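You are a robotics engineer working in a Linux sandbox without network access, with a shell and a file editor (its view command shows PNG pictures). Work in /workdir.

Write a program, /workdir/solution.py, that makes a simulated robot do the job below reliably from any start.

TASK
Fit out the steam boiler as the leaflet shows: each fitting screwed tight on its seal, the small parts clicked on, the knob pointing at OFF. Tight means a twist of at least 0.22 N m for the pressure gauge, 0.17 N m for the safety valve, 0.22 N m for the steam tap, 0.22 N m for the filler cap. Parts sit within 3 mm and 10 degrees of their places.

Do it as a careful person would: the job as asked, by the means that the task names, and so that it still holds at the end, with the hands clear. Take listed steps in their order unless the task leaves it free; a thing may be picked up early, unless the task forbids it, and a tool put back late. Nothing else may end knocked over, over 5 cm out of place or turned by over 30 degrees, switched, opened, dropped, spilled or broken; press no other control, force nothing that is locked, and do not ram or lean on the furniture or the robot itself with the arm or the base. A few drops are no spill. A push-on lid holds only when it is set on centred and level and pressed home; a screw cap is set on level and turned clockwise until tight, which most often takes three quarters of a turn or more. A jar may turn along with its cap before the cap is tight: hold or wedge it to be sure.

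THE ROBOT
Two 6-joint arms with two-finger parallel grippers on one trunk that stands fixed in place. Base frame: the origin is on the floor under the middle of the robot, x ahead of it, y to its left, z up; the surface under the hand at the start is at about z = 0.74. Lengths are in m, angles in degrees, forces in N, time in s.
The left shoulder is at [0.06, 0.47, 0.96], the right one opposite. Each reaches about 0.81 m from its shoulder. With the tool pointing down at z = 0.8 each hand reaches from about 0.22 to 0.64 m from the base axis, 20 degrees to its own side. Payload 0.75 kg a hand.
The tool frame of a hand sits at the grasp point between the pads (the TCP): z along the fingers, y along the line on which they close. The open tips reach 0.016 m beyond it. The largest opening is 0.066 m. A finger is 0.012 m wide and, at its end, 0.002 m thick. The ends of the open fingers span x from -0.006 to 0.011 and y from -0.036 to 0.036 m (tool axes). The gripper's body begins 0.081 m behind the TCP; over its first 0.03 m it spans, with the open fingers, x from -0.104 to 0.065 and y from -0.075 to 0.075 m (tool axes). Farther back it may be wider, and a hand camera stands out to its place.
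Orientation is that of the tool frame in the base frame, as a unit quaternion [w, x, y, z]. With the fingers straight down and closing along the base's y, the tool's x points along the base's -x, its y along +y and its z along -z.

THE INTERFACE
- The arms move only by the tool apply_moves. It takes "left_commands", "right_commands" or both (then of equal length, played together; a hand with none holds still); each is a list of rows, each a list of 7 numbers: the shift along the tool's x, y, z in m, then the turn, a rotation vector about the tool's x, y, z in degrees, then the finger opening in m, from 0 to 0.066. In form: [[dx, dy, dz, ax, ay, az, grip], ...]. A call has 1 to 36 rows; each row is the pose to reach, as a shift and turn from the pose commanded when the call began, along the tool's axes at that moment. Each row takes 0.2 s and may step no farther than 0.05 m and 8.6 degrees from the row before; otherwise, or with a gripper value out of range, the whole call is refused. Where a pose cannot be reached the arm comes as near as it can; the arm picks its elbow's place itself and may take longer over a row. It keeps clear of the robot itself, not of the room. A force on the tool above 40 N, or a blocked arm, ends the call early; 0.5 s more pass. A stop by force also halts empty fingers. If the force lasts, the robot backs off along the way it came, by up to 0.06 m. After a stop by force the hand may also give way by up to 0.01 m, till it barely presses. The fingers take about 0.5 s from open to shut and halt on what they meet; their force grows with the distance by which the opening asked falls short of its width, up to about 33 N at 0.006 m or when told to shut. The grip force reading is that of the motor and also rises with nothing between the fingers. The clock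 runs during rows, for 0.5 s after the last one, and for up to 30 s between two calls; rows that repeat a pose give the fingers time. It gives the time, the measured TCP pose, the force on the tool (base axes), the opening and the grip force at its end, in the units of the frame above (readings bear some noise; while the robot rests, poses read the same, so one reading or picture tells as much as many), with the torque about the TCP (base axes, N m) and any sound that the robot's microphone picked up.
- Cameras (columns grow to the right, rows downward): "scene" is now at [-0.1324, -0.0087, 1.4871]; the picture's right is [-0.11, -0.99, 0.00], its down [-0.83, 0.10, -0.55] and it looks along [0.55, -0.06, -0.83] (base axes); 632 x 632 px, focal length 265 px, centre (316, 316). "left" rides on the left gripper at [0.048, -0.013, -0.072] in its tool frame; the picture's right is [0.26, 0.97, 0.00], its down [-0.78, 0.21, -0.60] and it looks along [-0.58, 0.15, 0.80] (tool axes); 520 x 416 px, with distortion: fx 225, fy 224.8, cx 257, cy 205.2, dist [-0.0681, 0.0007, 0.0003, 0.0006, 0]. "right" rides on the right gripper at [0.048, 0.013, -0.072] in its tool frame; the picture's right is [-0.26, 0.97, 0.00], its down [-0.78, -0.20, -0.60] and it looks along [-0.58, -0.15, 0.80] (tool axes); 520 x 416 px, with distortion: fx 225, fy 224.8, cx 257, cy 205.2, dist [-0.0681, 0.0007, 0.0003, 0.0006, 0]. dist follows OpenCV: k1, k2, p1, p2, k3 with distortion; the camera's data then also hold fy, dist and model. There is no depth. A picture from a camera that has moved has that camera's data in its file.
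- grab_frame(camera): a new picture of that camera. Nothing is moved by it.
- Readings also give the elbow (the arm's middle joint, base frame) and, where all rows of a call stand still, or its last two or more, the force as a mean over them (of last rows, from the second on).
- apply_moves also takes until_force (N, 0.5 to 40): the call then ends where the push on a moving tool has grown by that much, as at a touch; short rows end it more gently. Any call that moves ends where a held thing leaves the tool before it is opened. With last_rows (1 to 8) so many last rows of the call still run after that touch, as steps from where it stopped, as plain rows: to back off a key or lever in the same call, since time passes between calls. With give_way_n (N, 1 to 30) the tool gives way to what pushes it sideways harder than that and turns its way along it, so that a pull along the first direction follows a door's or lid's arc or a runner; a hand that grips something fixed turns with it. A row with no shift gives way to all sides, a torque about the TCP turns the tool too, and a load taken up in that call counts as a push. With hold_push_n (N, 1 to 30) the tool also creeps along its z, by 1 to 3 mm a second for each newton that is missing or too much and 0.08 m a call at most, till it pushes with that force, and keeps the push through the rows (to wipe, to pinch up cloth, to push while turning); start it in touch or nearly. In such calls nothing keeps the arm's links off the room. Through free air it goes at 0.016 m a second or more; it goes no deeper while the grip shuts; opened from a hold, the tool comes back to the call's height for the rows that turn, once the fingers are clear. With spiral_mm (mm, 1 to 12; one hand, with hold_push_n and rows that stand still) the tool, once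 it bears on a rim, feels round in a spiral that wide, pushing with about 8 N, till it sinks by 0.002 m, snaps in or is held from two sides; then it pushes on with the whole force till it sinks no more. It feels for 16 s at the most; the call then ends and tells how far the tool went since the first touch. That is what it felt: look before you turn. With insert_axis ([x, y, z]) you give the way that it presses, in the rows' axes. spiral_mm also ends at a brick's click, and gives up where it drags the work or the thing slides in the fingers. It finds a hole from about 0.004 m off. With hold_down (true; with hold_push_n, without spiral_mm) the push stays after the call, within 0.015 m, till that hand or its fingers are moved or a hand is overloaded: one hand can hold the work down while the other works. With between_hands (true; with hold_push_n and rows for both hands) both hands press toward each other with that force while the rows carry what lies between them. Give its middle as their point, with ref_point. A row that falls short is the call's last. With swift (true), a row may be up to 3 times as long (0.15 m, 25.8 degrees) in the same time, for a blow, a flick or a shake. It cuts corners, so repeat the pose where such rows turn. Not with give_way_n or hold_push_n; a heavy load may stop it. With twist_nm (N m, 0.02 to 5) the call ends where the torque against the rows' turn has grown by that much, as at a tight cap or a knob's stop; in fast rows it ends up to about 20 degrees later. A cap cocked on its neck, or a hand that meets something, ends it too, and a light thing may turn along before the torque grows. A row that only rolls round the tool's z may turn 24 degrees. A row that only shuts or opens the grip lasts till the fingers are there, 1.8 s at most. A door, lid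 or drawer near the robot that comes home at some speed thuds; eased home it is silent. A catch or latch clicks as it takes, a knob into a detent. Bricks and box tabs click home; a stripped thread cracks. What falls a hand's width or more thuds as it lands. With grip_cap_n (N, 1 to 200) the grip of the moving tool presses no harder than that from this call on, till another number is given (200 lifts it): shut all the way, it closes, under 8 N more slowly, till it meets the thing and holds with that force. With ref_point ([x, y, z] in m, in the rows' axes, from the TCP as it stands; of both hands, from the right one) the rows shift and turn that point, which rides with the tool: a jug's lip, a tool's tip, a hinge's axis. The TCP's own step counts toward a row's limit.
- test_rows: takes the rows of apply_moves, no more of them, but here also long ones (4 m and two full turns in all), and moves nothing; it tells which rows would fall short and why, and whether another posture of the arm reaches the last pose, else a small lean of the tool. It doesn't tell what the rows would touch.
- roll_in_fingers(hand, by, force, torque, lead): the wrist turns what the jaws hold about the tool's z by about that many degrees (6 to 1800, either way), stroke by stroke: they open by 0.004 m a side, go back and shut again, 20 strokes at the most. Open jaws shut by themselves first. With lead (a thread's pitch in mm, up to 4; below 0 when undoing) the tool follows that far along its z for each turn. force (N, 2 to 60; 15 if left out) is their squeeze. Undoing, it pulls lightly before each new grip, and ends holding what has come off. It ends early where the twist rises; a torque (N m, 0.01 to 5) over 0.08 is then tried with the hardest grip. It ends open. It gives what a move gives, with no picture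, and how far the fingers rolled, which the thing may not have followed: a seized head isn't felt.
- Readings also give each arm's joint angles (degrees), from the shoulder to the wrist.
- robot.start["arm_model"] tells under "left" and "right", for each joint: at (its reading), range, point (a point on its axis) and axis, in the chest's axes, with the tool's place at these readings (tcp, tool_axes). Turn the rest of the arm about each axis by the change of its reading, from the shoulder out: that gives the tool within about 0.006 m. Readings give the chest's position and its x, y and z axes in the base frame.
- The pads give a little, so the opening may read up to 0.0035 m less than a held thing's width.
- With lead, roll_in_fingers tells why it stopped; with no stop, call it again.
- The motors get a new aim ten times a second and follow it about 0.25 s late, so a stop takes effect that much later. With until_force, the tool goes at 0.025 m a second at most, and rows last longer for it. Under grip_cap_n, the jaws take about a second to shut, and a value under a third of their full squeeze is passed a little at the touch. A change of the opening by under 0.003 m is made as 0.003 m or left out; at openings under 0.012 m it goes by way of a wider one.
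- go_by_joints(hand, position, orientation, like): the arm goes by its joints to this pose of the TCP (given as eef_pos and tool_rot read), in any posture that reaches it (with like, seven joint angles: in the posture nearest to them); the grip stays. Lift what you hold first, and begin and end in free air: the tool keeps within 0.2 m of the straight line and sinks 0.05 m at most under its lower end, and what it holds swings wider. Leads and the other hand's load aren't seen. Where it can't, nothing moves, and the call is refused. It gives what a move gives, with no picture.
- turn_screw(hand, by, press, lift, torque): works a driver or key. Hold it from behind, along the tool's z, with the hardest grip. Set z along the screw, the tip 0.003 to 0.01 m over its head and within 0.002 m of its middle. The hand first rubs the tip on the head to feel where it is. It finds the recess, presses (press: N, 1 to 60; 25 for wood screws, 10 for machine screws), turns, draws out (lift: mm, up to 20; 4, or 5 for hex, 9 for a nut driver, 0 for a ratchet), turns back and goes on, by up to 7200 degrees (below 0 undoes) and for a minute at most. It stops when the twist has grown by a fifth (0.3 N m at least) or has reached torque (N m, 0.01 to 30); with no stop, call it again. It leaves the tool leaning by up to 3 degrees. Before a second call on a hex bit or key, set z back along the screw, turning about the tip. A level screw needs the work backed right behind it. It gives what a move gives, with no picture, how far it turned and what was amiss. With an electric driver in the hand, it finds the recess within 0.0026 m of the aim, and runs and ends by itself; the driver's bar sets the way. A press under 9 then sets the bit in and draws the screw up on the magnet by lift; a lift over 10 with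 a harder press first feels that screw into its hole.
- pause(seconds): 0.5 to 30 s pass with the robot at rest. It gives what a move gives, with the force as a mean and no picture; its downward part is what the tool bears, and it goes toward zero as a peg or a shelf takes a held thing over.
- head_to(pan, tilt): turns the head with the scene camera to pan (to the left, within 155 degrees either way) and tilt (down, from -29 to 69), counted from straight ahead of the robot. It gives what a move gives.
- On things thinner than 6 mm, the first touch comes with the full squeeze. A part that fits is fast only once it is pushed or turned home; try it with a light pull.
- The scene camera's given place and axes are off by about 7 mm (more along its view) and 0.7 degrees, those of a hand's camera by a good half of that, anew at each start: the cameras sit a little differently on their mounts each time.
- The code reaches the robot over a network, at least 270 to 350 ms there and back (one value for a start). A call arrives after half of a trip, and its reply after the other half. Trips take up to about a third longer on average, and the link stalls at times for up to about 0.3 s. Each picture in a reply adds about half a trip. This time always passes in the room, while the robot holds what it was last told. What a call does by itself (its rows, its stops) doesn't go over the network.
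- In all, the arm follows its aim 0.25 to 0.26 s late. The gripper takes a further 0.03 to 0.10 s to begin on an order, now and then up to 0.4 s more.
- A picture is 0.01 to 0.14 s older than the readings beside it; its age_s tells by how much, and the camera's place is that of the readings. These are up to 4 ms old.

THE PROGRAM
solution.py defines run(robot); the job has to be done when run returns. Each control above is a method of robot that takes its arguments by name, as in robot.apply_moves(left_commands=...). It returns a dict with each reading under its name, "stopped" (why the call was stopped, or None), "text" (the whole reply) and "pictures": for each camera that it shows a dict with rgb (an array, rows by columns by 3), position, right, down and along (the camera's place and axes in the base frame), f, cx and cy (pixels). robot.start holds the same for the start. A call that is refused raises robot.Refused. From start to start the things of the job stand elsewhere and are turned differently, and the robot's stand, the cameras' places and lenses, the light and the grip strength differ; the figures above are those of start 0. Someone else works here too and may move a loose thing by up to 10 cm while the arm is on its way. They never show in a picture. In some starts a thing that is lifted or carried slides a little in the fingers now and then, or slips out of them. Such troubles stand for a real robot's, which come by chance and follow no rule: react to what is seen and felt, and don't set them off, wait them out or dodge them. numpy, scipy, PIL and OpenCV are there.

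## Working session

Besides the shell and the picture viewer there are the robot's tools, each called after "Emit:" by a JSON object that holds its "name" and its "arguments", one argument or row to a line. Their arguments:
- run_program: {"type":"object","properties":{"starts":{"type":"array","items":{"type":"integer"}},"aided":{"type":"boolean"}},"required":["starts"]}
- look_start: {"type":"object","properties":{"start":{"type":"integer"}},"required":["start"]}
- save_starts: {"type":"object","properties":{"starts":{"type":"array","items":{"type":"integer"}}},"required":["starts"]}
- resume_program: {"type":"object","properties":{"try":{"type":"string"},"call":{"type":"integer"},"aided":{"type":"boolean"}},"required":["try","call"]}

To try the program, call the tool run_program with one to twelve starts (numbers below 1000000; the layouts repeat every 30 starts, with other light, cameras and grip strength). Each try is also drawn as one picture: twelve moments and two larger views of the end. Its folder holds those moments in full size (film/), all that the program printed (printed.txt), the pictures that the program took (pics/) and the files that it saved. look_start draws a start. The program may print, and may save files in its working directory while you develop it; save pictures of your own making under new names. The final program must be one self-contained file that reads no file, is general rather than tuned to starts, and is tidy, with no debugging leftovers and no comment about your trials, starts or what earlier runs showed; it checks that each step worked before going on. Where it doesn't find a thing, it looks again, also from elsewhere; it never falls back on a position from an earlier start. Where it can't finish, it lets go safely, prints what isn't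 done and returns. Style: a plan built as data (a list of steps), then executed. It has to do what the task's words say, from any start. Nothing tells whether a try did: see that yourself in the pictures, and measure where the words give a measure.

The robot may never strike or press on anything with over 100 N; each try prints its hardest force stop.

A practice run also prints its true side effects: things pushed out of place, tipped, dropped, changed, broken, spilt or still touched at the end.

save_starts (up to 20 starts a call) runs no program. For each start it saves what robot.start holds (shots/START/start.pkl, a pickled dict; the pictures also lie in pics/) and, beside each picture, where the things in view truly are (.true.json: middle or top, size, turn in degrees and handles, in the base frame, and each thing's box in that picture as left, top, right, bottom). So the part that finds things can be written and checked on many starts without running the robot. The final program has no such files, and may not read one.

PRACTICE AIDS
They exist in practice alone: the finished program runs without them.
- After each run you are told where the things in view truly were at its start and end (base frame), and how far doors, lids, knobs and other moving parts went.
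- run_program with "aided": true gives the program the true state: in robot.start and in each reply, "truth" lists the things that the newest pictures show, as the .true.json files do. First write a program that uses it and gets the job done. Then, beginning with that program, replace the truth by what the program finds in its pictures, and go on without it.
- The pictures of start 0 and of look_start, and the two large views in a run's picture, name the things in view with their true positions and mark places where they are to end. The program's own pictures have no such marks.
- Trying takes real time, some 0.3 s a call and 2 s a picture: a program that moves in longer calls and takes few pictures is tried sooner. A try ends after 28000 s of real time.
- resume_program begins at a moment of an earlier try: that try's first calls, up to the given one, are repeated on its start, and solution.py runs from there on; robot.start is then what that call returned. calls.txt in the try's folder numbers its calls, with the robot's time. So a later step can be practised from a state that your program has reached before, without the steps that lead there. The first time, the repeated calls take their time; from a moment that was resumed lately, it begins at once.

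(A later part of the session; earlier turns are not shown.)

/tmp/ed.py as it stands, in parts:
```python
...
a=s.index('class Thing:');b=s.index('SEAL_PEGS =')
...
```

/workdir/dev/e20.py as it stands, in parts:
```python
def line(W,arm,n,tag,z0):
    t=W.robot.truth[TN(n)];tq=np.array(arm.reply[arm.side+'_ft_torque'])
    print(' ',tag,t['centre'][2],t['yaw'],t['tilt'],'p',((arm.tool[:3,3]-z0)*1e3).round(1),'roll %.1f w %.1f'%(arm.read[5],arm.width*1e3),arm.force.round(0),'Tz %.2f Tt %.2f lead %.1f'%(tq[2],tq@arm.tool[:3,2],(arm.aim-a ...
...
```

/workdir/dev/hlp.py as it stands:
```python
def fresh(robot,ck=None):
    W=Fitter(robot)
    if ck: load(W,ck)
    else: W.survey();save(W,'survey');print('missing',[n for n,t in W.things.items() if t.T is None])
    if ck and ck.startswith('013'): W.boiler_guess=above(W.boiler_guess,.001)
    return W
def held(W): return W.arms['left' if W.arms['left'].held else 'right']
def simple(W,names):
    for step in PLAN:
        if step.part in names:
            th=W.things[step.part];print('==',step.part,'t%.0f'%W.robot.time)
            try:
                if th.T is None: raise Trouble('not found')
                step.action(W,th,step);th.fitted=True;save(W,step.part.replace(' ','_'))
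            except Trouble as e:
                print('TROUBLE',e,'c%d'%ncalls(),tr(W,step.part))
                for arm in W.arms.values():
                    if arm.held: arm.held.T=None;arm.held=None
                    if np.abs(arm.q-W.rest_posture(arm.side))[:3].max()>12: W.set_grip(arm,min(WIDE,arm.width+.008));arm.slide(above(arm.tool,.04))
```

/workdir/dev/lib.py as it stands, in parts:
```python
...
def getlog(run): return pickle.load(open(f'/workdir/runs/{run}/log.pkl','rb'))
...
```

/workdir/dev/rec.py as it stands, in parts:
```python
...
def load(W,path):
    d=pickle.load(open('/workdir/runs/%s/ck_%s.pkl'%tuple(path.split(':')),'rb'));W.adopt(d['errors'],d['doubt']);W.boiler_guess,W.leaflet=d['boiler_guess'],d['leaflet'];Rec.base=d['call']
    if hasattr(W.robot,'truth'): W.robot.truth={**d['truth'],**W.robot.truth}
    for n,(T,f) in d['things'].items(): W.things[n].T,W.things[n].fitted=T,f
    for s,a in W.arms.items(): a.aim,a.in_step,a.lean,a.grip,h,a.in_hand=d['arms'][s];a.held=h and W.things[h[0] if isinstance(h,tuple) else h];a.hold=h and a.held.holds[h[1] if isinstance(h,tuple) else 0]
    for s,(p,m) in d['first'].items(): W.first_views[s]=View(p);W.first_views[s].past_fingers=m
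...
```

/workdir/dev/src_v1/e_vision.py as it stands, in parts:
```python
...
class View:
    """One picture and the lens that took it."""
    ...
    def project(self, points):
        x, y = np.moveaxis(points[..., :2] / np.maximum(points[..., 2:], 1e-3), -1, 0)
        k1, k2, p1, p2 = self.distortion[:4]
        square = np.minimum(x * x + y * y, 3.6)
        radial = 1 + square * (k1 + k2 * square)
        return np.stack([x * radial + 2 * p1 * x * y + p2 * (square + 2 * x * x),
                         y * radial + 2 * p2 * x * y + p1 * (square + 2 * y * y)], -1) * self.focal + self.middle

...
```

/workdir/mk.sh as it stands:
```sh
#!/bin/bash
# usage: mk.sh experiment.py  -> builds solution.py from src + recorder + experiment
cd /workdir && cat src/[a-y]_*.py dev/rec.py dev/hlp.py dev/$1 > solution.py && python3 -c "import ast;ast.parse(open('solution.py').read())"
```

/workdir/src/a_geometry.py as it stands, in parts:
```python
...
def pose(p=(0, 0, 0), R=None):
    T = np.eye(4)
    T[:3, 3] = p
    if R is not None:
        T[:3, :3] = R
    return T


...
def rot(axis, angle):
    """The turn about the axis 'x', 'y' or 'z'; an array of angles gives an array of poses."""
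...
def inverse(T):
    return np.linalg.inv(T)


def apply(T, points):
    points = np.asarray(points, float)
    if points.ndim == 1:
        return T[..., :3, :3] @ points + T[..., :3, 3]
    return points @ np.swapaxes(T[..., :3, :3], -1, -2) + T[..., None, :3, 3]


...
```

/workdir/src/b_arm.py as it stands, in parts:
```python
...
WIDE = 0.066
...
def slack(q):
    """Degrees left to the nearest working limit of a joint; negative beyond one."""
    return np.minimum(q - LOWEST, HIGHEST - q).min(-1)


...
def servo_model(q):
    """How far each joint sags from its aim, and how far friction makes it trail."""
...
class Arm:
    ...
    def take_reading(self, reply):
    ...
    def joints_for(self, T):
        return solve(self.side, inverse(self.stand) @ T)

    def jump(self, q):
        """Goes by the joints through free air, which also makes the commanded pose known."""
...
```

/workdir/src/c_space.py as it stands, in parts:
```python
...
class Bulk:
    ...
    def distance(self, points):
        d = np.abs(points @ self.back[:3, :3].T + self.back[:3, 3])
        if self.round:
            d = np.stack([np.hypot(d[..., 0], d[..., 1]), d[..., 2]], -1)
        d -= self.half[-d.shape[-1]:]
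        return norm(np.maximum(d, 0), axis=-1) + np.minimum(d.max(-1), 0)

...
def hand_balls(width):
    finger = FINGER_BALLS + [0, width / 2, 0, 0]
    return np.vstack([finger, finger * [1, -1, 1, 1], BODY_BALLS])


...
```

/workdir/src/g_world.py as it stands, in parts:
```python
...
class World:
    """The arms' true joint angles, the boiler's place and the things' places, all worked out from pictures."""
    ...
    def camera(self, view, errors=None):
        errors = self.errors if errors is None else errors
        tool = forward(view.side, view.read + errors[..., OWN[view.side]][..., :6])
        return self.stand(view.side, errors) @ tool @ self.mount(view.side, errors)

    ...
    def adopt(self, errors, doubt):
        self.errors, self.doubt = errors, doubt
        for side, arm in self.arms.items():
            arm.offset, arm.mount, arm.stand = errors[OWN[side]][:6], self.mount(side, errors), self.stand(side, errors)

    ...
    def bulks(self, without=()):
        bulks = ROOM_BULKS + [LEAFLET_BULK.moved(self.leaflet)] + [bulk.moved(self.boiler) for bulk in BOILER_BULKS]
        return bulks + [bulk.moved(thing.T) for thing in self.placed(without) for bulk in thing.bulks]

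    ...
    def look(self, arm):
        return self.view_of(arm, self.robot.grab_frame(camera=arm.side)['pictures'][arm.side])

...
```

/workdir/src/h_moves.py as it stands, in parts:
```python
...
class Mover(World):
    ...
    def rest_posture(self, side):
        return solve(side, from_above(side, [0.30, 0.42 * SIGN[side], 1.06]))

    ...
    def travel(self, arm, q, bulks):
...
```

```bash
cd /workdir && grep -v "^ #.* boiler" runs/063_start8/printed.txt | cut -c1-150 | head -48; echo ......; grep -v "^ #.* boiler" runs/063_start2/printed.txt | cut -c1-150 | head -60
```

```text
ck survey 46
missing []
== black seal t110
 plan black seal c46 cost 0.2 left hold 0 final True tilts 7 7
 #1 confirm 0.74/0.94 black seal d=[-0.9 -0.8 -3.6  0.1  0.   1.7] tilt 0.1 (0)
 #2 confirm 0.63/0.84 black seal d=[ 0.   0.3 -0.7  0.2  0.   0.4] tilt 0.0 (0)
 #3 hand 0.77/0.96 black seal d=[ 0.2 -0.1 -1.  -0.4  0.2  0.2] tilt 0.5 (1)
 #4 hand 0.72/0.82 black seal d=[ 0.1 -0.   0.1  0.1  0.1  0.9] tilt 0.3 (2)
 #6 hand 0.72/0.78 black seal d=[-0.1 -0.  -0.1  0.1 -0.3  0.1] tilt 0.4 (1)
  peck c75 [0. 0.] err [ 1.7 -1.6  1.1 -0.3 -0.3 -0.1] w 49.2 [0.404, 0.054, 0.874] y129.0 t1 
 #8 hand 0.74/0.85 black seal d=[ 0.1  0.   0.  -0.1  0.5 -0.8] tilt 0.7 (1)
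 #10 hand 0.70/0.74 black seal d=[-0.1  0.   0.  -0.1 -0.5  0.7] tilt 0.8 (2)
  peck c91 [0. 0.] err [-0.1 -0.5  0.8 -0.1  0.1  0.1] w 49.2 [0.403, 0.054, 0.874] y129.0 t1 
 #13 inspect 0.63/0.67 black seal d=[-0.2  0.1 -7.4 13.8  6.  -3.3] tilt 15.1 (18)
  seat c94 [ 0.  -0.1 24.5] tilt 15.1 head -109 [0.403, 0.055, 0.867] y128.0 t18
TROUBLE the black seal lies askew c94 [0.403, 0.055, 0.867] y128.0 t18
== green seal t201
 plan green seal c96 cost inf left hold 0 final True tilts 135 135
TROUBLE no hand can bring the green seal to its place c96 [0.529, 0.31, 0.764] y-113.0 t0
== red seal t204
 plan red seal c98 cost 1.5 left hold 0 final True tilts 37 38
 #14 confirm 0.74/0.98 red seal d=[-0.1  2.9 -1.1  0.  -0.  -1.6] tilt 0.2 (0)
 #15 confirm 0.59/0.81 red seal d=[-0.6 -0.  -0.5 -0.1  0.1  0.9] tilt 0.1 (0)
 #16 hand 0.69/0.98 red seal d=[-0.  -0.2  0.2  0.2  0.9  1.5] tilt 2.0 (2)
 #17 hand 0.72/0.99 red seal d=[-0.1  0.  -0.1  0.   0.2  2.5] tilt 0.5 (1)
 #19 hand 0.74/1.00 red seal d=[ 0.2 -0.3 -0.1 -0.3 -0.1  3.3] tilt 0.5 (0)
  peck c132 [0. 0.] err [-0.7  0.6  0.3 -0.   0.  -0.1] w 25.2 [0.494, -0.044, 0.865] y-39.0 t0 
 #21 hand 0.74/1.02 red seal d=[-0.   0.   0.  -0.1 -0.1 -1.1] tilt 0.3 (1)
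 #23 hand 0.72/0.99 red seal d=[-0.   0.   0.   0.1  0.1  0.6] tilt 0.9 (1)
  peck c155 [0. 0.] err [ 0.5 -0.1 -0.7  0.  -0.4 -0.2] w 25.2 [0.495, -0.045, 0.863] y-39.0 t0 
 #26 inspect 0.79/1.06 red seal d=[-0.2  0.2 -0.1  0.1  0.3  2. ] tilt 0.5 (0)
  seat c158 [ 0.3 -0.2 20.6] tilt 0.1 head 92 [0.495, -0.045, 0.863] y-39.0 t0
  press 6 [ 0.3  0.6 15.6] [6. 6. 3.] [0.495, -0.045, 0.862] y-39.0 t1 
  press 10 [ 0.5  0.5 14.9] [11. 14. 10.] [0.495, -0.045, 0.862] y-39.0 t2 
  press 14 [-0.4 -0.4 13.3] [12. 11. 13.] [0.495, -0.045, 0.86] y-39.0 t13 
  press 18 [-0.7 -0.4 12.5] [ 1.  2. 12.] [0.495, -0.046, 0.859] y-39.0 t19 
  press 22 [-0.7 -0.4 12.4] [ 2.  1. 14.] [0.495, -0.045, 0.859] y-39.0 t19 
  press 26 [-0.7 -0.4 11.6] [17. 16. 21.] [0.495, -0.045, 0.859] y-39.0 t22 
  press 29 [-0.6 -0.4 11.5] [10.  8. 21.] [0.495, -0.045, 0.859] y-39.0 t22 
  press 32 [-0.6 -0.3 11.4] [19. 18. 28.] [0.495, -0.045, 0.859] y-39.0 t22 
 #30 inspect 0.57/0.82 red seal d=[ 0.1 -0.2 10.4  4.9 -6.6 -0.3] tilt 8.4 (22)
  seat c182 [ 0.9  0.2 15. ] tilt 7.9 head 92 [0.495, -0.045, 0.859] y-39.0 t22
TROUBLE the red seal is not down on its seat c182 [0.495, -0.045, 0.859] y-39.0 t22
== blue seal t312
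 plan blue seal c184 cost 0.4 left hold 0 final True tilts 22 23
 #31 confirm 0.78/1.00 blue seal d=[-2.9  2.4 -1.1  0.  -0.  -0.9] tilt 0.1 (0)
 #32 confirm 0.80/1.00 blue seal d=[-0.2 -0.3 -0.2  0.   0.   0.2] tilt 0.1 (0)
 #33 hand 0.77/1.00 blue seal d=[-0.2 -0.2 -1.1 -0.4  0.8 -0.4] tilt 1.1 (0)
......
ck survey 49
missing []
== black seal t124
 plan black seal c49 cost 1.2 left hold 0 final True tilts 22 23
 #1 confirm 0.56/0.75 black seal d=[-1.   0.4  1.2  0.   0.1  0.6] tilt 0.4 (0)
 #2 confirm 0.53/0.70 black seal d=[ 0.1 -0.1 -0.2  0.1  0.1  0.3] tilt 0.5 (0)
 #3 hand 0.07/0.01 black seal d=[-1.6  1.2 -0.4  0.8  1.1  3.5] tilt 1.7 (0)
TROUBLE the black seal is not seen in the hand c61 [0.634, 0.278, 0.764] y-71.0 t0
== green seal t174
 plan green seal c63 cost 7.9 left hold 0 final False tilts 8 7
 #4 confirm 0.75/1.03 green seal d=[-1.  -0.9 -0.2 -0.  -0.  -1.4] tilt 0.2 (0)
 #5 confirm 0.72/0.98 green seal d=[ 0.1  0.1  0.5 -0.  -0.1 -0.7] tilt 0.3 (0)
 #6 hand 0.70/0.96 green seal d=[ 1.4 -1.3  0.1  3.1  5.4  1.4] tilt 5.9 (5)
 #7 hand 0.65/0.95 green seal d=[-0.  -0.   0.3 -1.3 -0.8  1.4] tilt 2.0 (2)
 #8 confirm 0.72/1.02 green seal d=[ 1.1 -3.   0.4 -0.  -0.  -1.7] tilt 0.0 (0)
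 plan green seal c91 cost 4.3 right hold 1 final True tilts 15 15
 #9 confirm 0.68/0.93 green seal d=[-0.2  0.   0.2  0.   0.   2.8] tilt 0.0 (0)
 #10 confirm 0.64/0.87 green seal d=[ 0.4 -0.1 -0.4  0.   0.  -0.6] tilt 0.0 (0)
!! 104 stopped in row 1 (right hand): the force on the tool passed its limit at 40 N (the reading
 #11 hand 0.67/0.84 green seal d=[ 1.2  0.8 -0.3  1.  -1.1 -0.8] tilt 1.4 (2)
 #12 hand 0.73/0.89 green seal d=[-0.   0.1 -0.5  0.4  0.4  0.4] tilt 0.6 (1)
 #14 hand 0.71/0.88 green seal d=[-0.   0.  -0.1  0.3  0.4  0.2] tilt 0.6 (1)
  peck c121 [0. 0.] err [-0.2 -0.1 -1.1 -0.3  0.3  0.1] w 6.7 [0.545, -0.145, 0.865] y-89.0 t1 
 #17 inspect 0.64/0.89 green seal d=[-0.  -0.1 -3.6 -3.  -3.5 -1.1] tilt 4.3 (1)
  seat c124 [-1.   0.4 15.3] tilt 3.4 head -16 [0.545, -0.145, 0.86] y-89.0 t1
  press 6 [ 0.9 -0.5 11.2] [18. 10.  9.] [0.545, -0.145, 0.86] y-89.0 t1 
  press 10 [ 0.8 -0.5 11.3] [13.  9. 10.] [0.545, -0.145, 0.86] y-89.0 t1 
  press 14 [ 0.3 -0.8 10.3] [14.  9. 11.] [0.545, -0.145, 0.859] y-89.0 t5 
  press 18 [-0.1 -1.3  8. ] [19. 11. 15.] [0.545, -0.145, 0.857] y-89.0 t13 
  press 22 [-0.1 -1.3  7.5] [-6. -3. 12.] [0.545, -0.145, 0.857] y-89.0 t13 
  press 26 [-0.2 -1.4  7. ] [ 3.  1. 17.] [0.545, -0.145, 0.856] y-89.0 t13 
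  press 29 [-0.1 -1.3  5.4] [15.  9. 21.] [0.545, -0.145, 0.855] y-89.0 t13 
  press 32 [-0.1 -1.3  4.9] [-0. -0. 19.] [0.545, -0.145, 0.854] y-89.0 t14 
  press 34 [-0.4 -1.5  4.8] [ 4.  3. 22.] [0.545, -0.145, 0.854] y-88.0 t14 
  press 36 [-0.3 -1.4  4.2] [ 6.  3. 22.] [0.545, -0.145, 0.853] y-88.0 t14 
 #21 inspect 0.55/0.80 green seal d=[ 0.3 -0.4  2.   0.5 -1.5  0.2] tilt 4.3 (14)
  seat c154 [-1.4  0.8  3.9] tilt 4.0 head -16 [0.545, -0.145, 0.853] y-89.0 t14
ck green_seal 154
== red seal t331
 plan red seal c154 cost 2.4 left hold 0 final True tilts 45 45
 #22 confirm 0.66/0.96 red seal d=[ 0.7  0.1  1.5  0.  -0.   2.6] tilt 0.1 (0)
 #23 confirm 0.55/0.84 red seal d=[-0.5  0.1 -0.8  0.   0.   0.4] tilt 0.1 (0)
 #24 hand 0.65/0.94 red seal d=[-0.3 -0.3  0.4  0.1 -0.7  0.3] tilt 0.7 (1)
 #25 hand 0.69/0.98 red seal d=[-0.  -0.  -0.  -0.   0.5  1.3] tilt 0.7 (1)
 #27 hand 0.65/0.93 red seal d=[-0.1  0.1  0.1  0.2  0.5  0.5] tilt 1.0 (2)
!! 186 stopped in row 1 (left hand): the force on the tool passed its limit at 40 N (the readings
TROUBLE the left arm was stopped c186 [0.543, -0.045, 0.873] y-134.0 t2
== blue seal t382
 plan blue seal c188 cost 0.8 left hold 0 final True tilts 30 30
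 #29 confirm 0.81/1.06 blue seal d=[-1.2 -0.2  0.9 -0.  -0.   1.1] tilt 0.1 (0)
 #30 confirm 0.80/1.04 blue seal d=[-0.2  0.2  0.5  0.   0.  -1. ] tilt 0.2 (0)
 #31 hand 0.77/1.01 blue seal d=[-0.1 -0.8 -0.5  0.3  0.4  0.4] tilt 1.1 (0)
 #32 hand 0.73/0.99 blue seal d=[ 0.   0.  -0.1 -0.1  0.3  0.1] tilt 0.4 (2)
 #34 hand 0.71/0.96 blue seal d=[-0.  -0.  -0.  -0.7 -0.   0.4] tilt 0.7 (2)
  peck c222 [0. 0.] err [-1.1 -1.1 -3.5 -0.3  0.3 -0.3] w 21.2 [0.544, 0.054, 0.863] y-38.0 t2 
 #36 hand 0.72/0.97 blue seal d=[-0.  -0.1 -0.1  1.6  1.2 -0.3] tilt 2.0 (2)
 #38 hand 0.74/1.01 blue seal d=[-0.  -0.   0.1  0.4  0.7 -0.3] tilt 0.9 (3)
  peck c238 [0. 0.] err [-0.3 -0.4  0.7  0.2  0.1  0. ] w 21.2 [0.545, 0.055, 0.867] y-37.0 t4 
 #41 inspect 0.70/0.97 blue seal d=[ 0.1 -0.1 -3.5 -0.1 -0.6  0.5] tilt 1.0 (4)
  seat c241 [-0.1 -0.6 18.8] tilt 0.5 head 46 [0.545, 0.055, 0.863] y-37.0 t4
```

```bash
cd /workdir && cat dev/lib.py | head -40; cat dev/e21.py; cat > dev/t40.py <<'EOF'
import pickle,sys,numpy as np
np.set_printoptions(precision=1,suppress=True,linewidth=200)
exec(open('src/a_geometry.py').read());exec(open('src/b_arm.py').read())
L=pickle.load(open('runs/%s/log.pkl'%sys.argv[1],'rb'));a,b=int(sys.argv[2]),int(sys.argv[3]);base=int(sys.argv[4]) if len(sys.argv)>4 else 0
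c=base
for n,k,o in L:
    if n=='start': continue
    if n.startswith('note'):
        if n=='note:servo' and a<=c<=b:
            sag,fr=servo_model(k['read']);print('    q',k['read'],'lead',(k['aim']-k['read']+sag).round(2) if k['ok'] else 'STOP',' fr',fr.round(2)[1:3], 'd',(k['read']-k['read0'])[:5])
        continue
    c+=1
    if a<=c<=b:
        s='left' if 'left_commands' in k or k.get('hand')=='left' else 'right'
        print(c,n,s,len(k.get(s+'_commands',[])),'t%.1f'%o.get('time',0),np.array(o.get(s+'_contact_force',[0])),(o.get('stopped') or '')[:60])
EOF
python3 dev/t40.py 063_start2 172 187
```

```text
import os;os.environ['OMP_NUM_THREADS']=os.environ['OPENBLAS_NUM_THREADS']='1'
import sys,glob,pickle,json,time
exec(''.join(open(f).read() for f in sorted(glob.glob('/workdir/src/[a-y]_*.py'))))
np.set_printoptions(precision=2,suppress=True,linewidth=200)
def getlog(run): return pickle.load(open(f'/workdir/runs/{run}/log.pkl','rb'))
def things_of(t): return {a['name']:a for a in (t.get('things',[]) if isinstance(t,dict) else t or [])}
def pics(run):
    """(index in log, camera, picture dict, last reading, truth)"""
    LOG=getlog(run);files={c:sorted(glob.glob(f'/workdir/runs/{run}/pics/*_{c}.png')) for c in('left','right','scene')};cnt={c:0 for c in files};out=[];last=None
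    for i,(n,a,o) in enumerate(LOG):
        if 'left_eef_pos' in o: last=o
        for c,p in o.get('pictures',{}).items():
            f=files[c][cnt[c]];cnt[c]+=1;p=dict(p);p['rgb']=cv2.imread(f)[:,:,::-1].copy();p['file']=f;out.append((i,c,p,last,things_of(o.get('truth'))))
    return LOG,out
def overlay(v,outs,scale=3,crop=True,size=256,flip=True):
    im=cv2.resize(v.rgb[:,:,::-1].copy(),None,fx=scale,fy=scale,interpolation=cv2.INTER_CUBIC);U=[]
    for o in outs:
        if not o.count: continue
        uv=v.project(o.points);U.append(uv)
        for p,g in zip(uv,o.weight*(np.abs(o.offset)<0.8)): cv2.circle(im,tuple(np.round(((p+0.5)*scale-0.5)*8).astype(int)),7,(255,255,0) if g>0.25 else (255,0,255),-1,cv2.LINE_AA,3)
    if crop and U:
        U=np.vstack(U);a,b=U.min(0),U.max(0);m=((a+b)/2*scale).astype(int)+900;r=min(int(max((b-a).max(),20)*scale*.62),890);im=cv2.copyMakeBorder(im,900,900,900,900,0)[m[1]-r:m[1]+r,m[0]-r:m[0]+r]
    if crop: im=cv2.resize(im,(size,size),interpolation=cv2.INTER_AREA)
    return np.ascontiguousarray(im[::-1,::-1] if flip else im)
def sheet(ims,cols,out='/workdir/dev/m.png'):
    ims=list(ims)
    while len(ims)%cols: ims.append(ims[0]*0)
    cv2.imwrite(out,np.vstack([np.hstack(ims[i:i+cols]) for i in range(0,len(ims),cols)]))
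def scatter(panels,cols=3,size=(380,260),out='/tmp/m.png'):
    ims=[]
    for title,x,y in panels:
        im=np.full((size[1],size[0],3),255,np.uint8);x,y=np.asarray(x,float),np.asarray(y,float);lo=np.array([x.min(),y.min()]);hi=np.array([x.max(),y.max()])+1e-9
        f=lambda a,b:(int(10+(a-lo[0])/(hi[0]-lo[0])*(size[0]-20)),int(size[1]-10-(b-lo[1])/(hi[1]-lo[1])*(size[1]-35)))
        cv2.line(im,f(lo[0],0),f(hi[0],0),(200,200,200));cv2.line(im,f(0,lo[1]),f(0,hi[1]),(200,200,200))
        for a,b in zip(x,y): cv2.circle(im,f(a,b),2,(160,0,0),-1)
        cv2.putText(im,'%s x[%.2f %.2f] y[%.2f %.2f]'%(title,lo[0],hi[0],lo[1],hi[1]),(3,14),0,.42,(0,0,0),1);cv2.rectangle(im,(0,0),(size[0]-1,size[1]-1),(0,0,0));ims.append(im)
    sheet(ims,cols,out)
def main(robot):
    W=fresh(robot);simple(W,['black seal','green seal','red seal','blue seal'])
172 apply_moves left 12 t362.7 [10.9 -8.8 -8.2] 
    q [-38.2  42.2  88.6  60.8  47.8  67.9] lead [ 0.  -1.6  0.9 -0.1  0.2 -0.4]  fr [1.2 0.3] d [ 0.  -5.3  1.2 -3.8  2.3]
173 grab_frame right 0 t0.0 [0] 
174 apply_moves left 15 t367.2 [-17.   19.4   0.8] 
    q [-50.3  50.2  52.6  20.3  35.  148.7] lead [-0.1  0.9  0.1 -0.  -0.5  0.2]  fr [1.4 0.3] d [-12.1   8.  -36.1 -40.5 -12.8]
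175 grab_frame right 0 t0.0 [0] 
176 apply_moves left 1 t368.9 [-1.4  0.2  4.6] 
    q [-50.4  50.6  52.6  20.3  33.3 149.3] lead [-0.   0.9  1.   0.2 -0.2 -0.2]  fr [1.4 0.3] d [-0.1  0.4  0.1  0.1 -1.7]
177 apply_moves left 1 t370.0 [ 6.4 -8.1  3.8] 
    q [-50.3  50.8  53.9  20.2  32.2 149.5] lead [ 0.   0.6  1.1  0.8 -0.1 -0.7]  fr [1.4 0.3] d [ 0.1  0.2  1.3 -0.1 -1.1]
178 apply_moves left 1 t371.1 [ 3.2 -5.1  5.9] 
    q [-50.2  50.9  54.8  21.3  31.7 149.2] lead [ 0.1  1.   0.8  0.3 -0.  -0.7]  fr [1.4 0.3] d [ 0.1  0.2  0.9  1.  -0.6]
179 grab_frame right 0 t0.0 [0] 
180 apply_moves left 1 t372.8 [0.3 0.3 6.2] 
    q [-50.2  51.6  54.5  21.2  31.5 149.2] lead [ 0.   0.8  1.4  0.8 -1.  -1.2]  fr [1.4 0.3] d [ 0.1  0.7 -0.3 -0.  -0.1]
181 apply_moves left 1 t373.9 [ 5.9 -8.5 15.5] 
    q [-50.3  51.3  55.3  22.6  30.7 148.1] lead [ 0.2  1.5  1.1 -0.1 -1.  -0.6]  fr [1.4 0.3] d [-0.2 -0.3  0.7  1.3 -0.9]
182 apply_moves left 1 t374.9 [-8.4  7.  14.6] 
    q [-50.3  51.3  55.3  22.5  30.7 148.3] lead [ 0.3  1.6  1.3  0.  -1.7 -0.8]  fr [1.4 0.3] d [ 0.  -0.  -0.  -0.1 -0. ]
183 apply_moves left 1 t376.0 [-2.4 -2.9 18.7] 
    q [-50.3  51.   55.9  22.7  29.7 148.3] lead [ 0.3  2.1  0.8 -0.2 -1.4 -0.9]  fr [1.4 0.3] d [ 0.  -0.3  0.7  0.2 -1. ]
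184 apply_moves left 1 t377.0 [-14.7  11.6  20. ] 
    q [-50.3  51.   55.9  22.7  29.7 148.3] lead [ 0.4  2.4  0.7 -0.2 -1.7 -1. ]  fr [1.4 0.3] d [0. 0. 0. 0. 0.]
185 apply_moves left 1 t378.1 [-22.   20.4  22.1] 
    q [-50.3  51.   56.   22.1  29.6 148.8] lead [ 0.5  2.6  0.6  0.3 -1.9 -1.7]  fr [1.4 0.3] d [ 0.1 -0.   0.  -0.6 -0.1]
186 apply_moves left 1 t379.4 [ 1.8 -3.7  5.9] stopped in row 1 (left hand): the force on the tool passed i
    q [-50.3  51.   55.9  22.3  29.8 148.7] lead STOP  fr [1.4 0.3] d [-0.1 -0.  -0.   0.3  0.2]
187 apply_moves left 2 t380.7 [ 1.6 -2.   3.4] 
    q [-50.4  50.9  56.   22.5  29.8 148.5] lead [ 0.   2.   0.3 -0.2  0.1  0.2]  fr [1.4 0.3] d [-0.  -0.   0.   0.1  0. ]
```

```bash
cd /workdir && cat > dev/t41.py <<'EOF'
exec(open('/workdir/dev/lib.py').read())
L=getlog(sys.argv[1]);call=int(sys.argv[2]);ck=pickle.load(open('runs/%s/ck_%s.pkl'%(sys.argv[1],sys.argv[3]),'rb'))
class R: start=L[0][2]
W=World(R());W.adopt(ck['errors'],ck['doubt']);W.boiler_guess,W.leaflet=ck['boiler_guess'],ck['leaflet']
for n,(T,f) in ck['things'].items(): W.things[n].T=T
c=0
for n,k,o in L[1:]:
    if n.startswith('note'): continue
    c+=1
    if c==call:
        s='left' if 'left_commands' in k else 'right';a=W.arms[s];a.take_reading(o)
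        b=hand_balls(a.width);P=apply(a.tool,b[:,:3])
        res=[]
        for i,bulk in enumerate(W.bulks()):
            d=bulk.distance(P)-b[:,3];res.append((d.min()*1e3,i,b[d.argmin()]*1e3,apply(inverse(W.boiler),bulk.T[:3,3])*1e3))
        for r in sorted(res,key=lambda r:r[0])[:4]: print(r)
        print(inverse(W.boiler)@a.tool)
EOF
python3 dev/t41.py 063_start2 184 green_seal; ls runs/063_start2/film | head -20; ls runs/063_start2/pics | tail -22 | head -12
```

```text
(np.float64(5.708929416152739), 15, array([ -0.65, -12.75,  16.  ,   0.  ]), array([56. ,  0. , 11.5]))
(np.float64(5.954545733486101), 7, array([-100.,   -8., -124.,   23.]), array([-36. , 100. ,  15.5]))
(np.float64(17.263666776418322), 14, array([-0.65, 14.68, 16.  ,  0.  ]), array([56. ,  0. ,  2.3]))
(np.float64(21.859019054088865), 4, array([-0.65, 14.68, 16.  ,  0.  ]), array([  5.,   0., -50.]))
[[ 0.57 -0.57  0.59  0.05]
 [-0.41 -0.82 -0.4   0.  ]
 [ 0.71 -0.02 -0.7   0.03]
 [ 0.    0.    0.    1.  ]]
00_0s.png
01_19s.png
02_42s.png
03_72s.png
04_97s.png
05_119s.png
06_182s.png
07_222s.png
08_281s.png
09_354s.png
10_416s.png
11_489s.png
226_left.json
226_left.png
228_left.json
228_left.png
235_left.json
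235_left.png
237_left.json
237_left.png
244_left.json
244_left.png
260_left.json
260_left.png
```

```bash
cd /workdir && python3 -c "
import cv2
a=cv2.imread('runs/063_start2/film/09_354s.png');b=cv2.imread('runs/063_start2/film/10_416s.png');print(a.shape)
import numpy as np
cv2.imwrite('/tmp/m.png',np.hstack([a,b]))"; grep -n "ball\|motor" dev/*.py | grep -v "hand_balls\|BALLS" | head
```

```text
(400, 640, 3)
dev/t37.py:11:            c=clearance(T[ok],balls,bulks)*1e3;i=c.argmax();t=T[ok][i]
dev/t38.py:11:            D=np.minimum(slab((-88,98),(-146,146),(-100,0)).moved(W.boiler).distance(P),P[...,2]-.74)-balls[:,3]
dev/t38.py:13:            b=max(b,(float(round(c[i],1)),arm.side[0],int(angle_between(t[:3,2],-UP)),int(heading(t[:3,2])),'side',int(np.degrees(np.arcsin(t[2,1]))),'el',int(q[ok][i,2]),(balls[D[i].argmin()]*1e3).round().astype(int).tolist()),key=lambda a:a[0])
```

View /tmp/m.png

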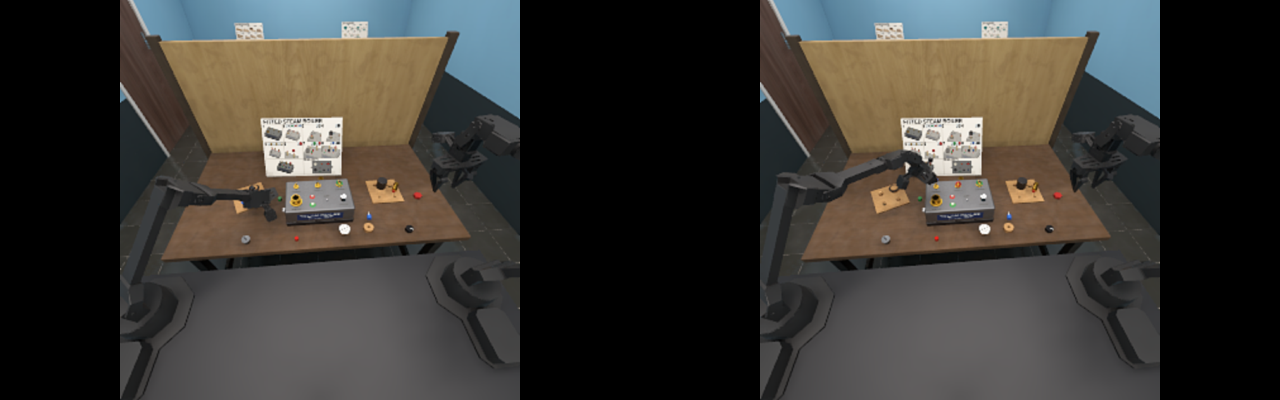

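```bash
cd /workdir && cat >> dev/t41.py <<'EOF'
ang=np.radians(np.arange(0,360,20));rim=np.c_[-36+19.3*np.cos(ang),100+19.3*np.sin(ang),31+0*ang]*1e-3
print((apply(inverse(a.tool)@W.boiler,rim)*1e3).round(0).tolist())
EOF
python3 dev/t41.py 063_start2 184 green_seal | tail -1; grep -rn "D405\|d405" dev/*.py notes* 2>/dev/null | head -3; ls dev/*.png dev/*.jpg 2>/dev/null | head -30
```

```text
[[-78.0, -41.0, -74.0], [-82.0, -46.0, -78.0], [-86.0, -48.0, -82.0], [-91.0, -49.0, -87.0], [-95.0, -47.0, -91.0], [-99.0, -43.0, -95.0], [-102.0, -38.0, -98.0], [-103.0, -31.0, -99.0], [-102.0, -25.0, -99.0], [-100.0, -19.0, -97.0], [-97.0, -14.0, -94.0], [-93.0, -11.0, -89.0], [-88.0, -11.0, -85.0], [-83.0, -12.0, -80.0], [-80.0, -16.0, -76.0], [-77.0, -22.0, -73.0], [-76.0, -28.0, -72.0], [-76.0, -35.0, -72.0]]
dev/m.png
dev/m2.png
```

```bash
cd /workdir && cat > dev/e22.py <<'EOF'
def main(robot):
    W=fresh(robot,'063_start0:survey');L,R=W.arms['left'],W.arms['right']
    for a in (L,R): W.travel(a,W.rest_posture(a.side),None)
    z=np.array([0,-.8,-.6]);x=np.array([0,.6,-.8]);T=pose([.40,.07,1.12],np.c_[x,np.cross(z,x),z]);q=L.joints_for(T);print(q,slack(q))
    ims=[]
    for k,roll in enumerate((0,90,-90)):
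        T2=pose([.40,-.08,1.02])@rot('z',roll)@rot('y',180);q2=R.joints_for(T2);print(q2,slack(q2))
        if slack(q2)<0: continue
        R.jump(q2)
        if k==0: L.jump(q)
        v=W.look(L);B=inverse(W.camera(v))@R.tool
        pickle.dump((v.rgb,v.focal,v.middle,v.distortion,B),open('grip%d.pkl'%k,'wb'))
EOF
./mk.sh e22.py
```

```text
(no output)
```

Emit:
{"name": "resume_program", "arguments": {
  "try": "063_start0",
  "call": 48,
  "aided": true
}}

```text
start 0: the program ran to its end; ended at 132 s after 9 calls; force stops 0; side effects: none; picture: runs/064_start0/film.png
truly, at the start (base frame, m): blue seal middle [0.454, 0.379, 0.764], turned -118.0 degrees; red seal middle [0.421, 0.317, 0.764], turned -118.0 degrees; green seal middle [0.52, 0.344, 0.764], turned -118.0 degrees; black seal middle [0.487, 0.282, 0.764], turned -118.0 degrees; strainer middle [0.291, 0.23, 0.759], turned 105.0 degrees; pressure gauge middle [0.568, -0.437, 0.762], turned 49.0 degrees; safety valve middle [0.642, -0.297, 0.753], turned 118.0 degrees; steam tap middle [0.306, -0.402, 0.751], turned 27.0 degrees; filler cap middle [0.57, -0.311, 0.773], turned 96.0 degrees; red handwheel middle [0.374, -0.261, 0.748], turned -95.0 degrees; green lamp lens middle [0.317, -0.006, 0.748], turned -40.0 degrees; heat knob middle [0.69, -0.181, 0.75], turned -176.0 degrees; blue outlet stopper middle [0.388, -0.465, 0.75], turned -123.0 degrees; stopper stand middle [0.305, -0.205, 0.75], turned -90.0 degrees; seal board middle [0.473, 0.329, 0.754], turned -118.0 degrees
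truly, at the end (base frame, m): blue seal middle [0.454, 0.379, 0.764], turned -118.0 degrees; red seal middle [0.421, 0.317, 0.764], turned -118.0 degrees; green seal middle [0.52, 0.344, 0.764], turned -118.0 degrees; black seal middle [0.487, 0.282, 0.764], turned -118.0 degrees; strainer middle [0.291, 0.23, 0.759], turned 105.0 degrees; pressure gauge middle [0.568, -0.437, 0.762], turned 49.0 degrees; safety valve middle [0.642, -0.297, 0.753], turned 118.0 degrees; steam tap middle [0.306, -0.402, 0.751], turned 27.0 degrees; filler cap middle [0.57, -0.311, 0.773], turned 96.0 degrees; red handwheel middle [0.374, -0.261, 0.748], turned -95.0 degrees; green lamp lens middle [0.317, -0.006, 0.748], turned -40.0 degrees; heat knob middle [0.69, -0.181, 0.75], turned -176.0 degrees; blue outlet stopper middle [0.388, -0.465, 0.75], turned -123.0 degrees; stopper stand middle [0.305, -0.205, 0.75], turned -90.0 degrees; fitting board middle [0.5, -0.305, 0.75], turned -90.0 degrees
[-35.11  10.24  80.43 -47.77  61.92  67.98] 46.42609810484251
[48.91 34.07 47.45 -0.14 98.34 48.89] 13.446338134142927
[ 48.91  34.07  47.45  -0.14  98.34 -41.11] 13.446338134142927
[ 48.91  34.07  47.45  -0.14  98.34 138.89] 13.446338134142927
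```

```bash
cd /workdir && cat > dev/t42.py <<'EOF'
exec(open('/workdir/dev/lib.py').read())
ims=[]
for k in range(3):
    rgb,f,m,d,B=pickle.load(open('runs/064_start0/grip%d.pkl'%k,'rb'));v=View(dict(rgb=rgb,f=f[0],fy=f[1],cx=m[0],cy=m[1],dist=d))
    S=4;g=(255*(rgb[:,:,::-1]/255.)**.55).astype(np.uint8);im=cv2.resize(g,None,fx=S,fy=S,interpolation=cv2.INTER_CUBIC)
    b=hand_balls(WIDE);P=apply(B,b[:,:3]);uv=v.project(P)
    for p,r,c in zip(uv,b[:,3],P): cv2.circle(im,tuple(((p+.5)*S).astype(int)),int(max(1,r/c[2]*f[0]*S)),(0,255,255),1)
    c=(v.project(apply(B,np.array([[-.02,0,-.09]])))[0]*S).astype(int);im=cv2.copyMakeBorder(im,500,500,500,500,0)[c[1]+500-420:c[1]+500+420,c[0]+500-330:c[0]+500+330];ims.append(im)
cv2.imwrite('/tmp/m.png',np.hstack(ims))
EOF
python3 dev/t42.py
```

```text
(no output)
```

View /tmp/m.png

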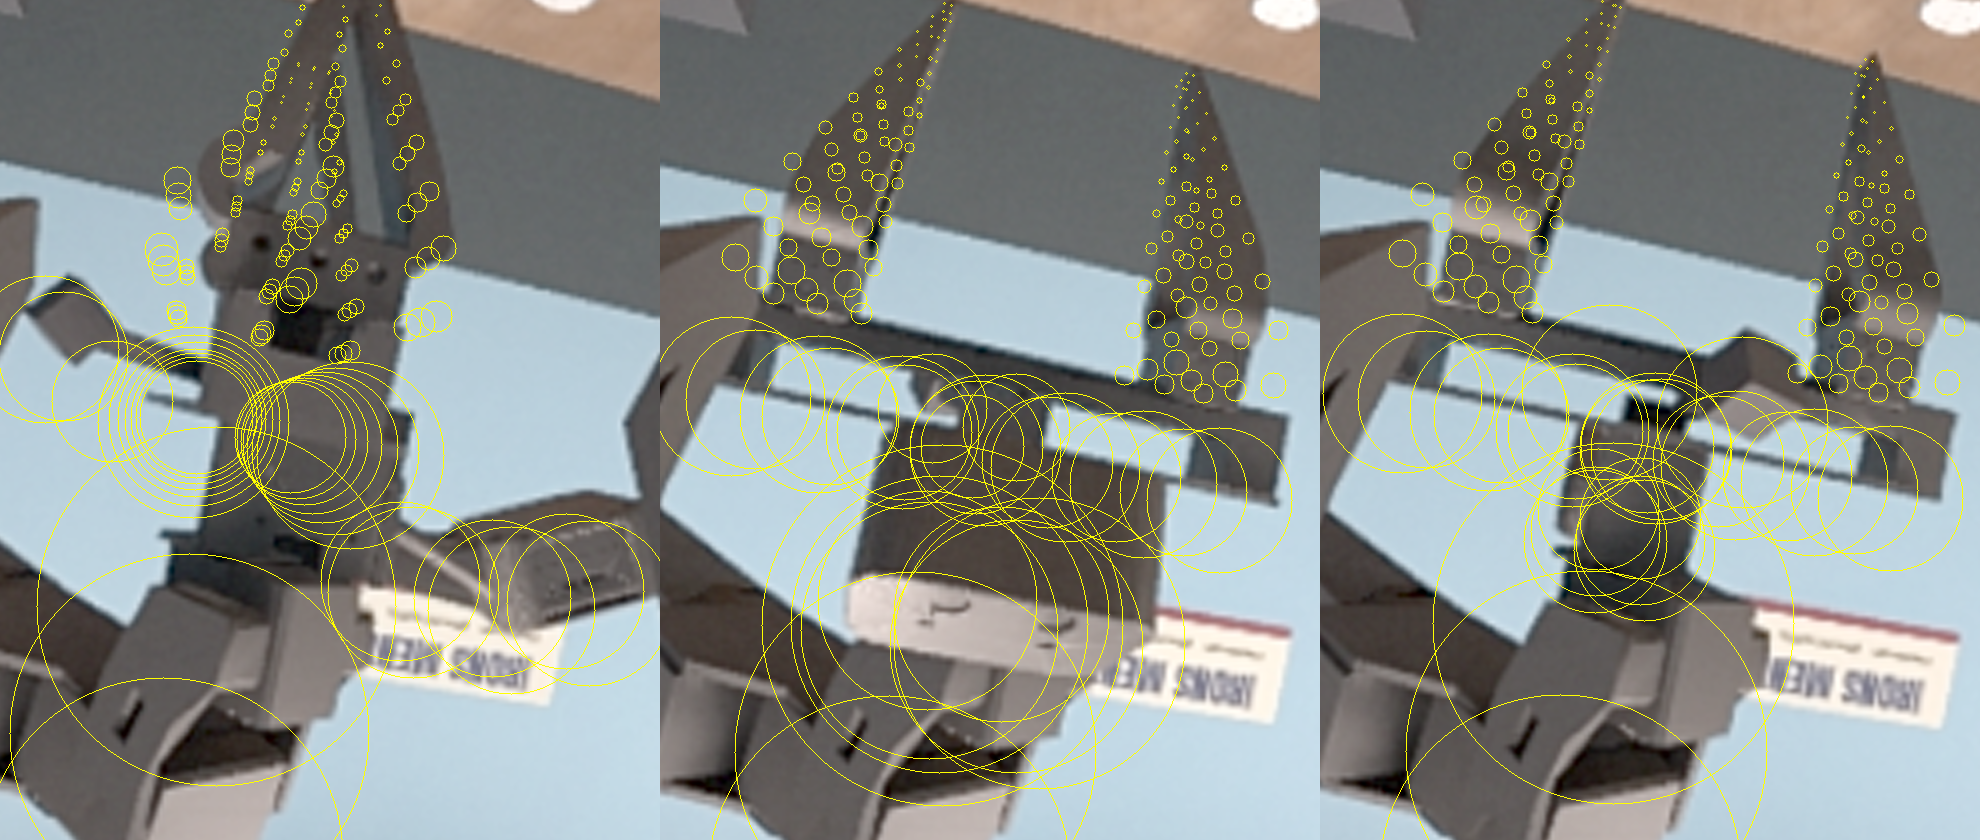

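```bash
cd /workdir && cat > dev/t43.py <<'EOF'
exec(open('/workdir/dev/lib.py').read())
ims=[]
for k,(o,u,w) in enumerate([((0,21,0),(1,0,0),(0,0,1)),((-104,0,0),(0,1,0),(0,0,1)),((55,0,0),(0,1,0),(0,0,1))]):
    rgb,f,m,d,B=pickle.load(open('runs/064_start0/grip%d.pkl'%k,'rb'));v=View(dict(rgb=rgb,f=f[0],fy=f[1],cx=m[0],cy=m[1],dist=d))
    print(apply(inverse(B),[0,0,0])*1e3)
    o=np.array(o,float)
    if k==0: o[1]=21*np.sign(apply(inverse(B),[0,0,0])[1])
    a=np.arange(-140,90,1/2.6) if k==0 else np.arange(-95,95,1/2.6);b=np.arange(-200,-30,1/2.6)
    P=(o+a[None,:,None]*np.array(u)+b[:,None,None]*np.array(w))*1e-3
    uv=v.project(apply(B,P.reshape(-1,3))).reshape(len(b),len(a),2).astype(np.float32)
    g=(255*(rgb[:,:,::-1]/255.)**.5).astype(np.uint8);im=cv2.remap(g,uv,None,cv2.INTER_CUBIC)
    for t in range(-140,100,20):
        x=int((t-a[0])*2.6);cv2.line(im,(x,0),(x,999),(0,200,255),1);cv2.putText(im,str(t),(x+2,12),0,.4,(0,0,255),1)
    for t in range(-200,-30,20):
        y=int((t-b[0])*2.6);cv2.line(im,(0,y),(999,y),(0,200,255),1);cv2.putText(im,str(t),(2,y-2),0,.4,(0,0,255),1)
    ims.append(im)
cv2.imwrite('/tmp/m.png',np.hstack(ims))
EOF
python3 dev/t43.py
```

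```text
[ 14.88 241.11 -94.35]
[-238.93   17.87  -94.9 ]
[239.14 -15.02 -97.11]
```

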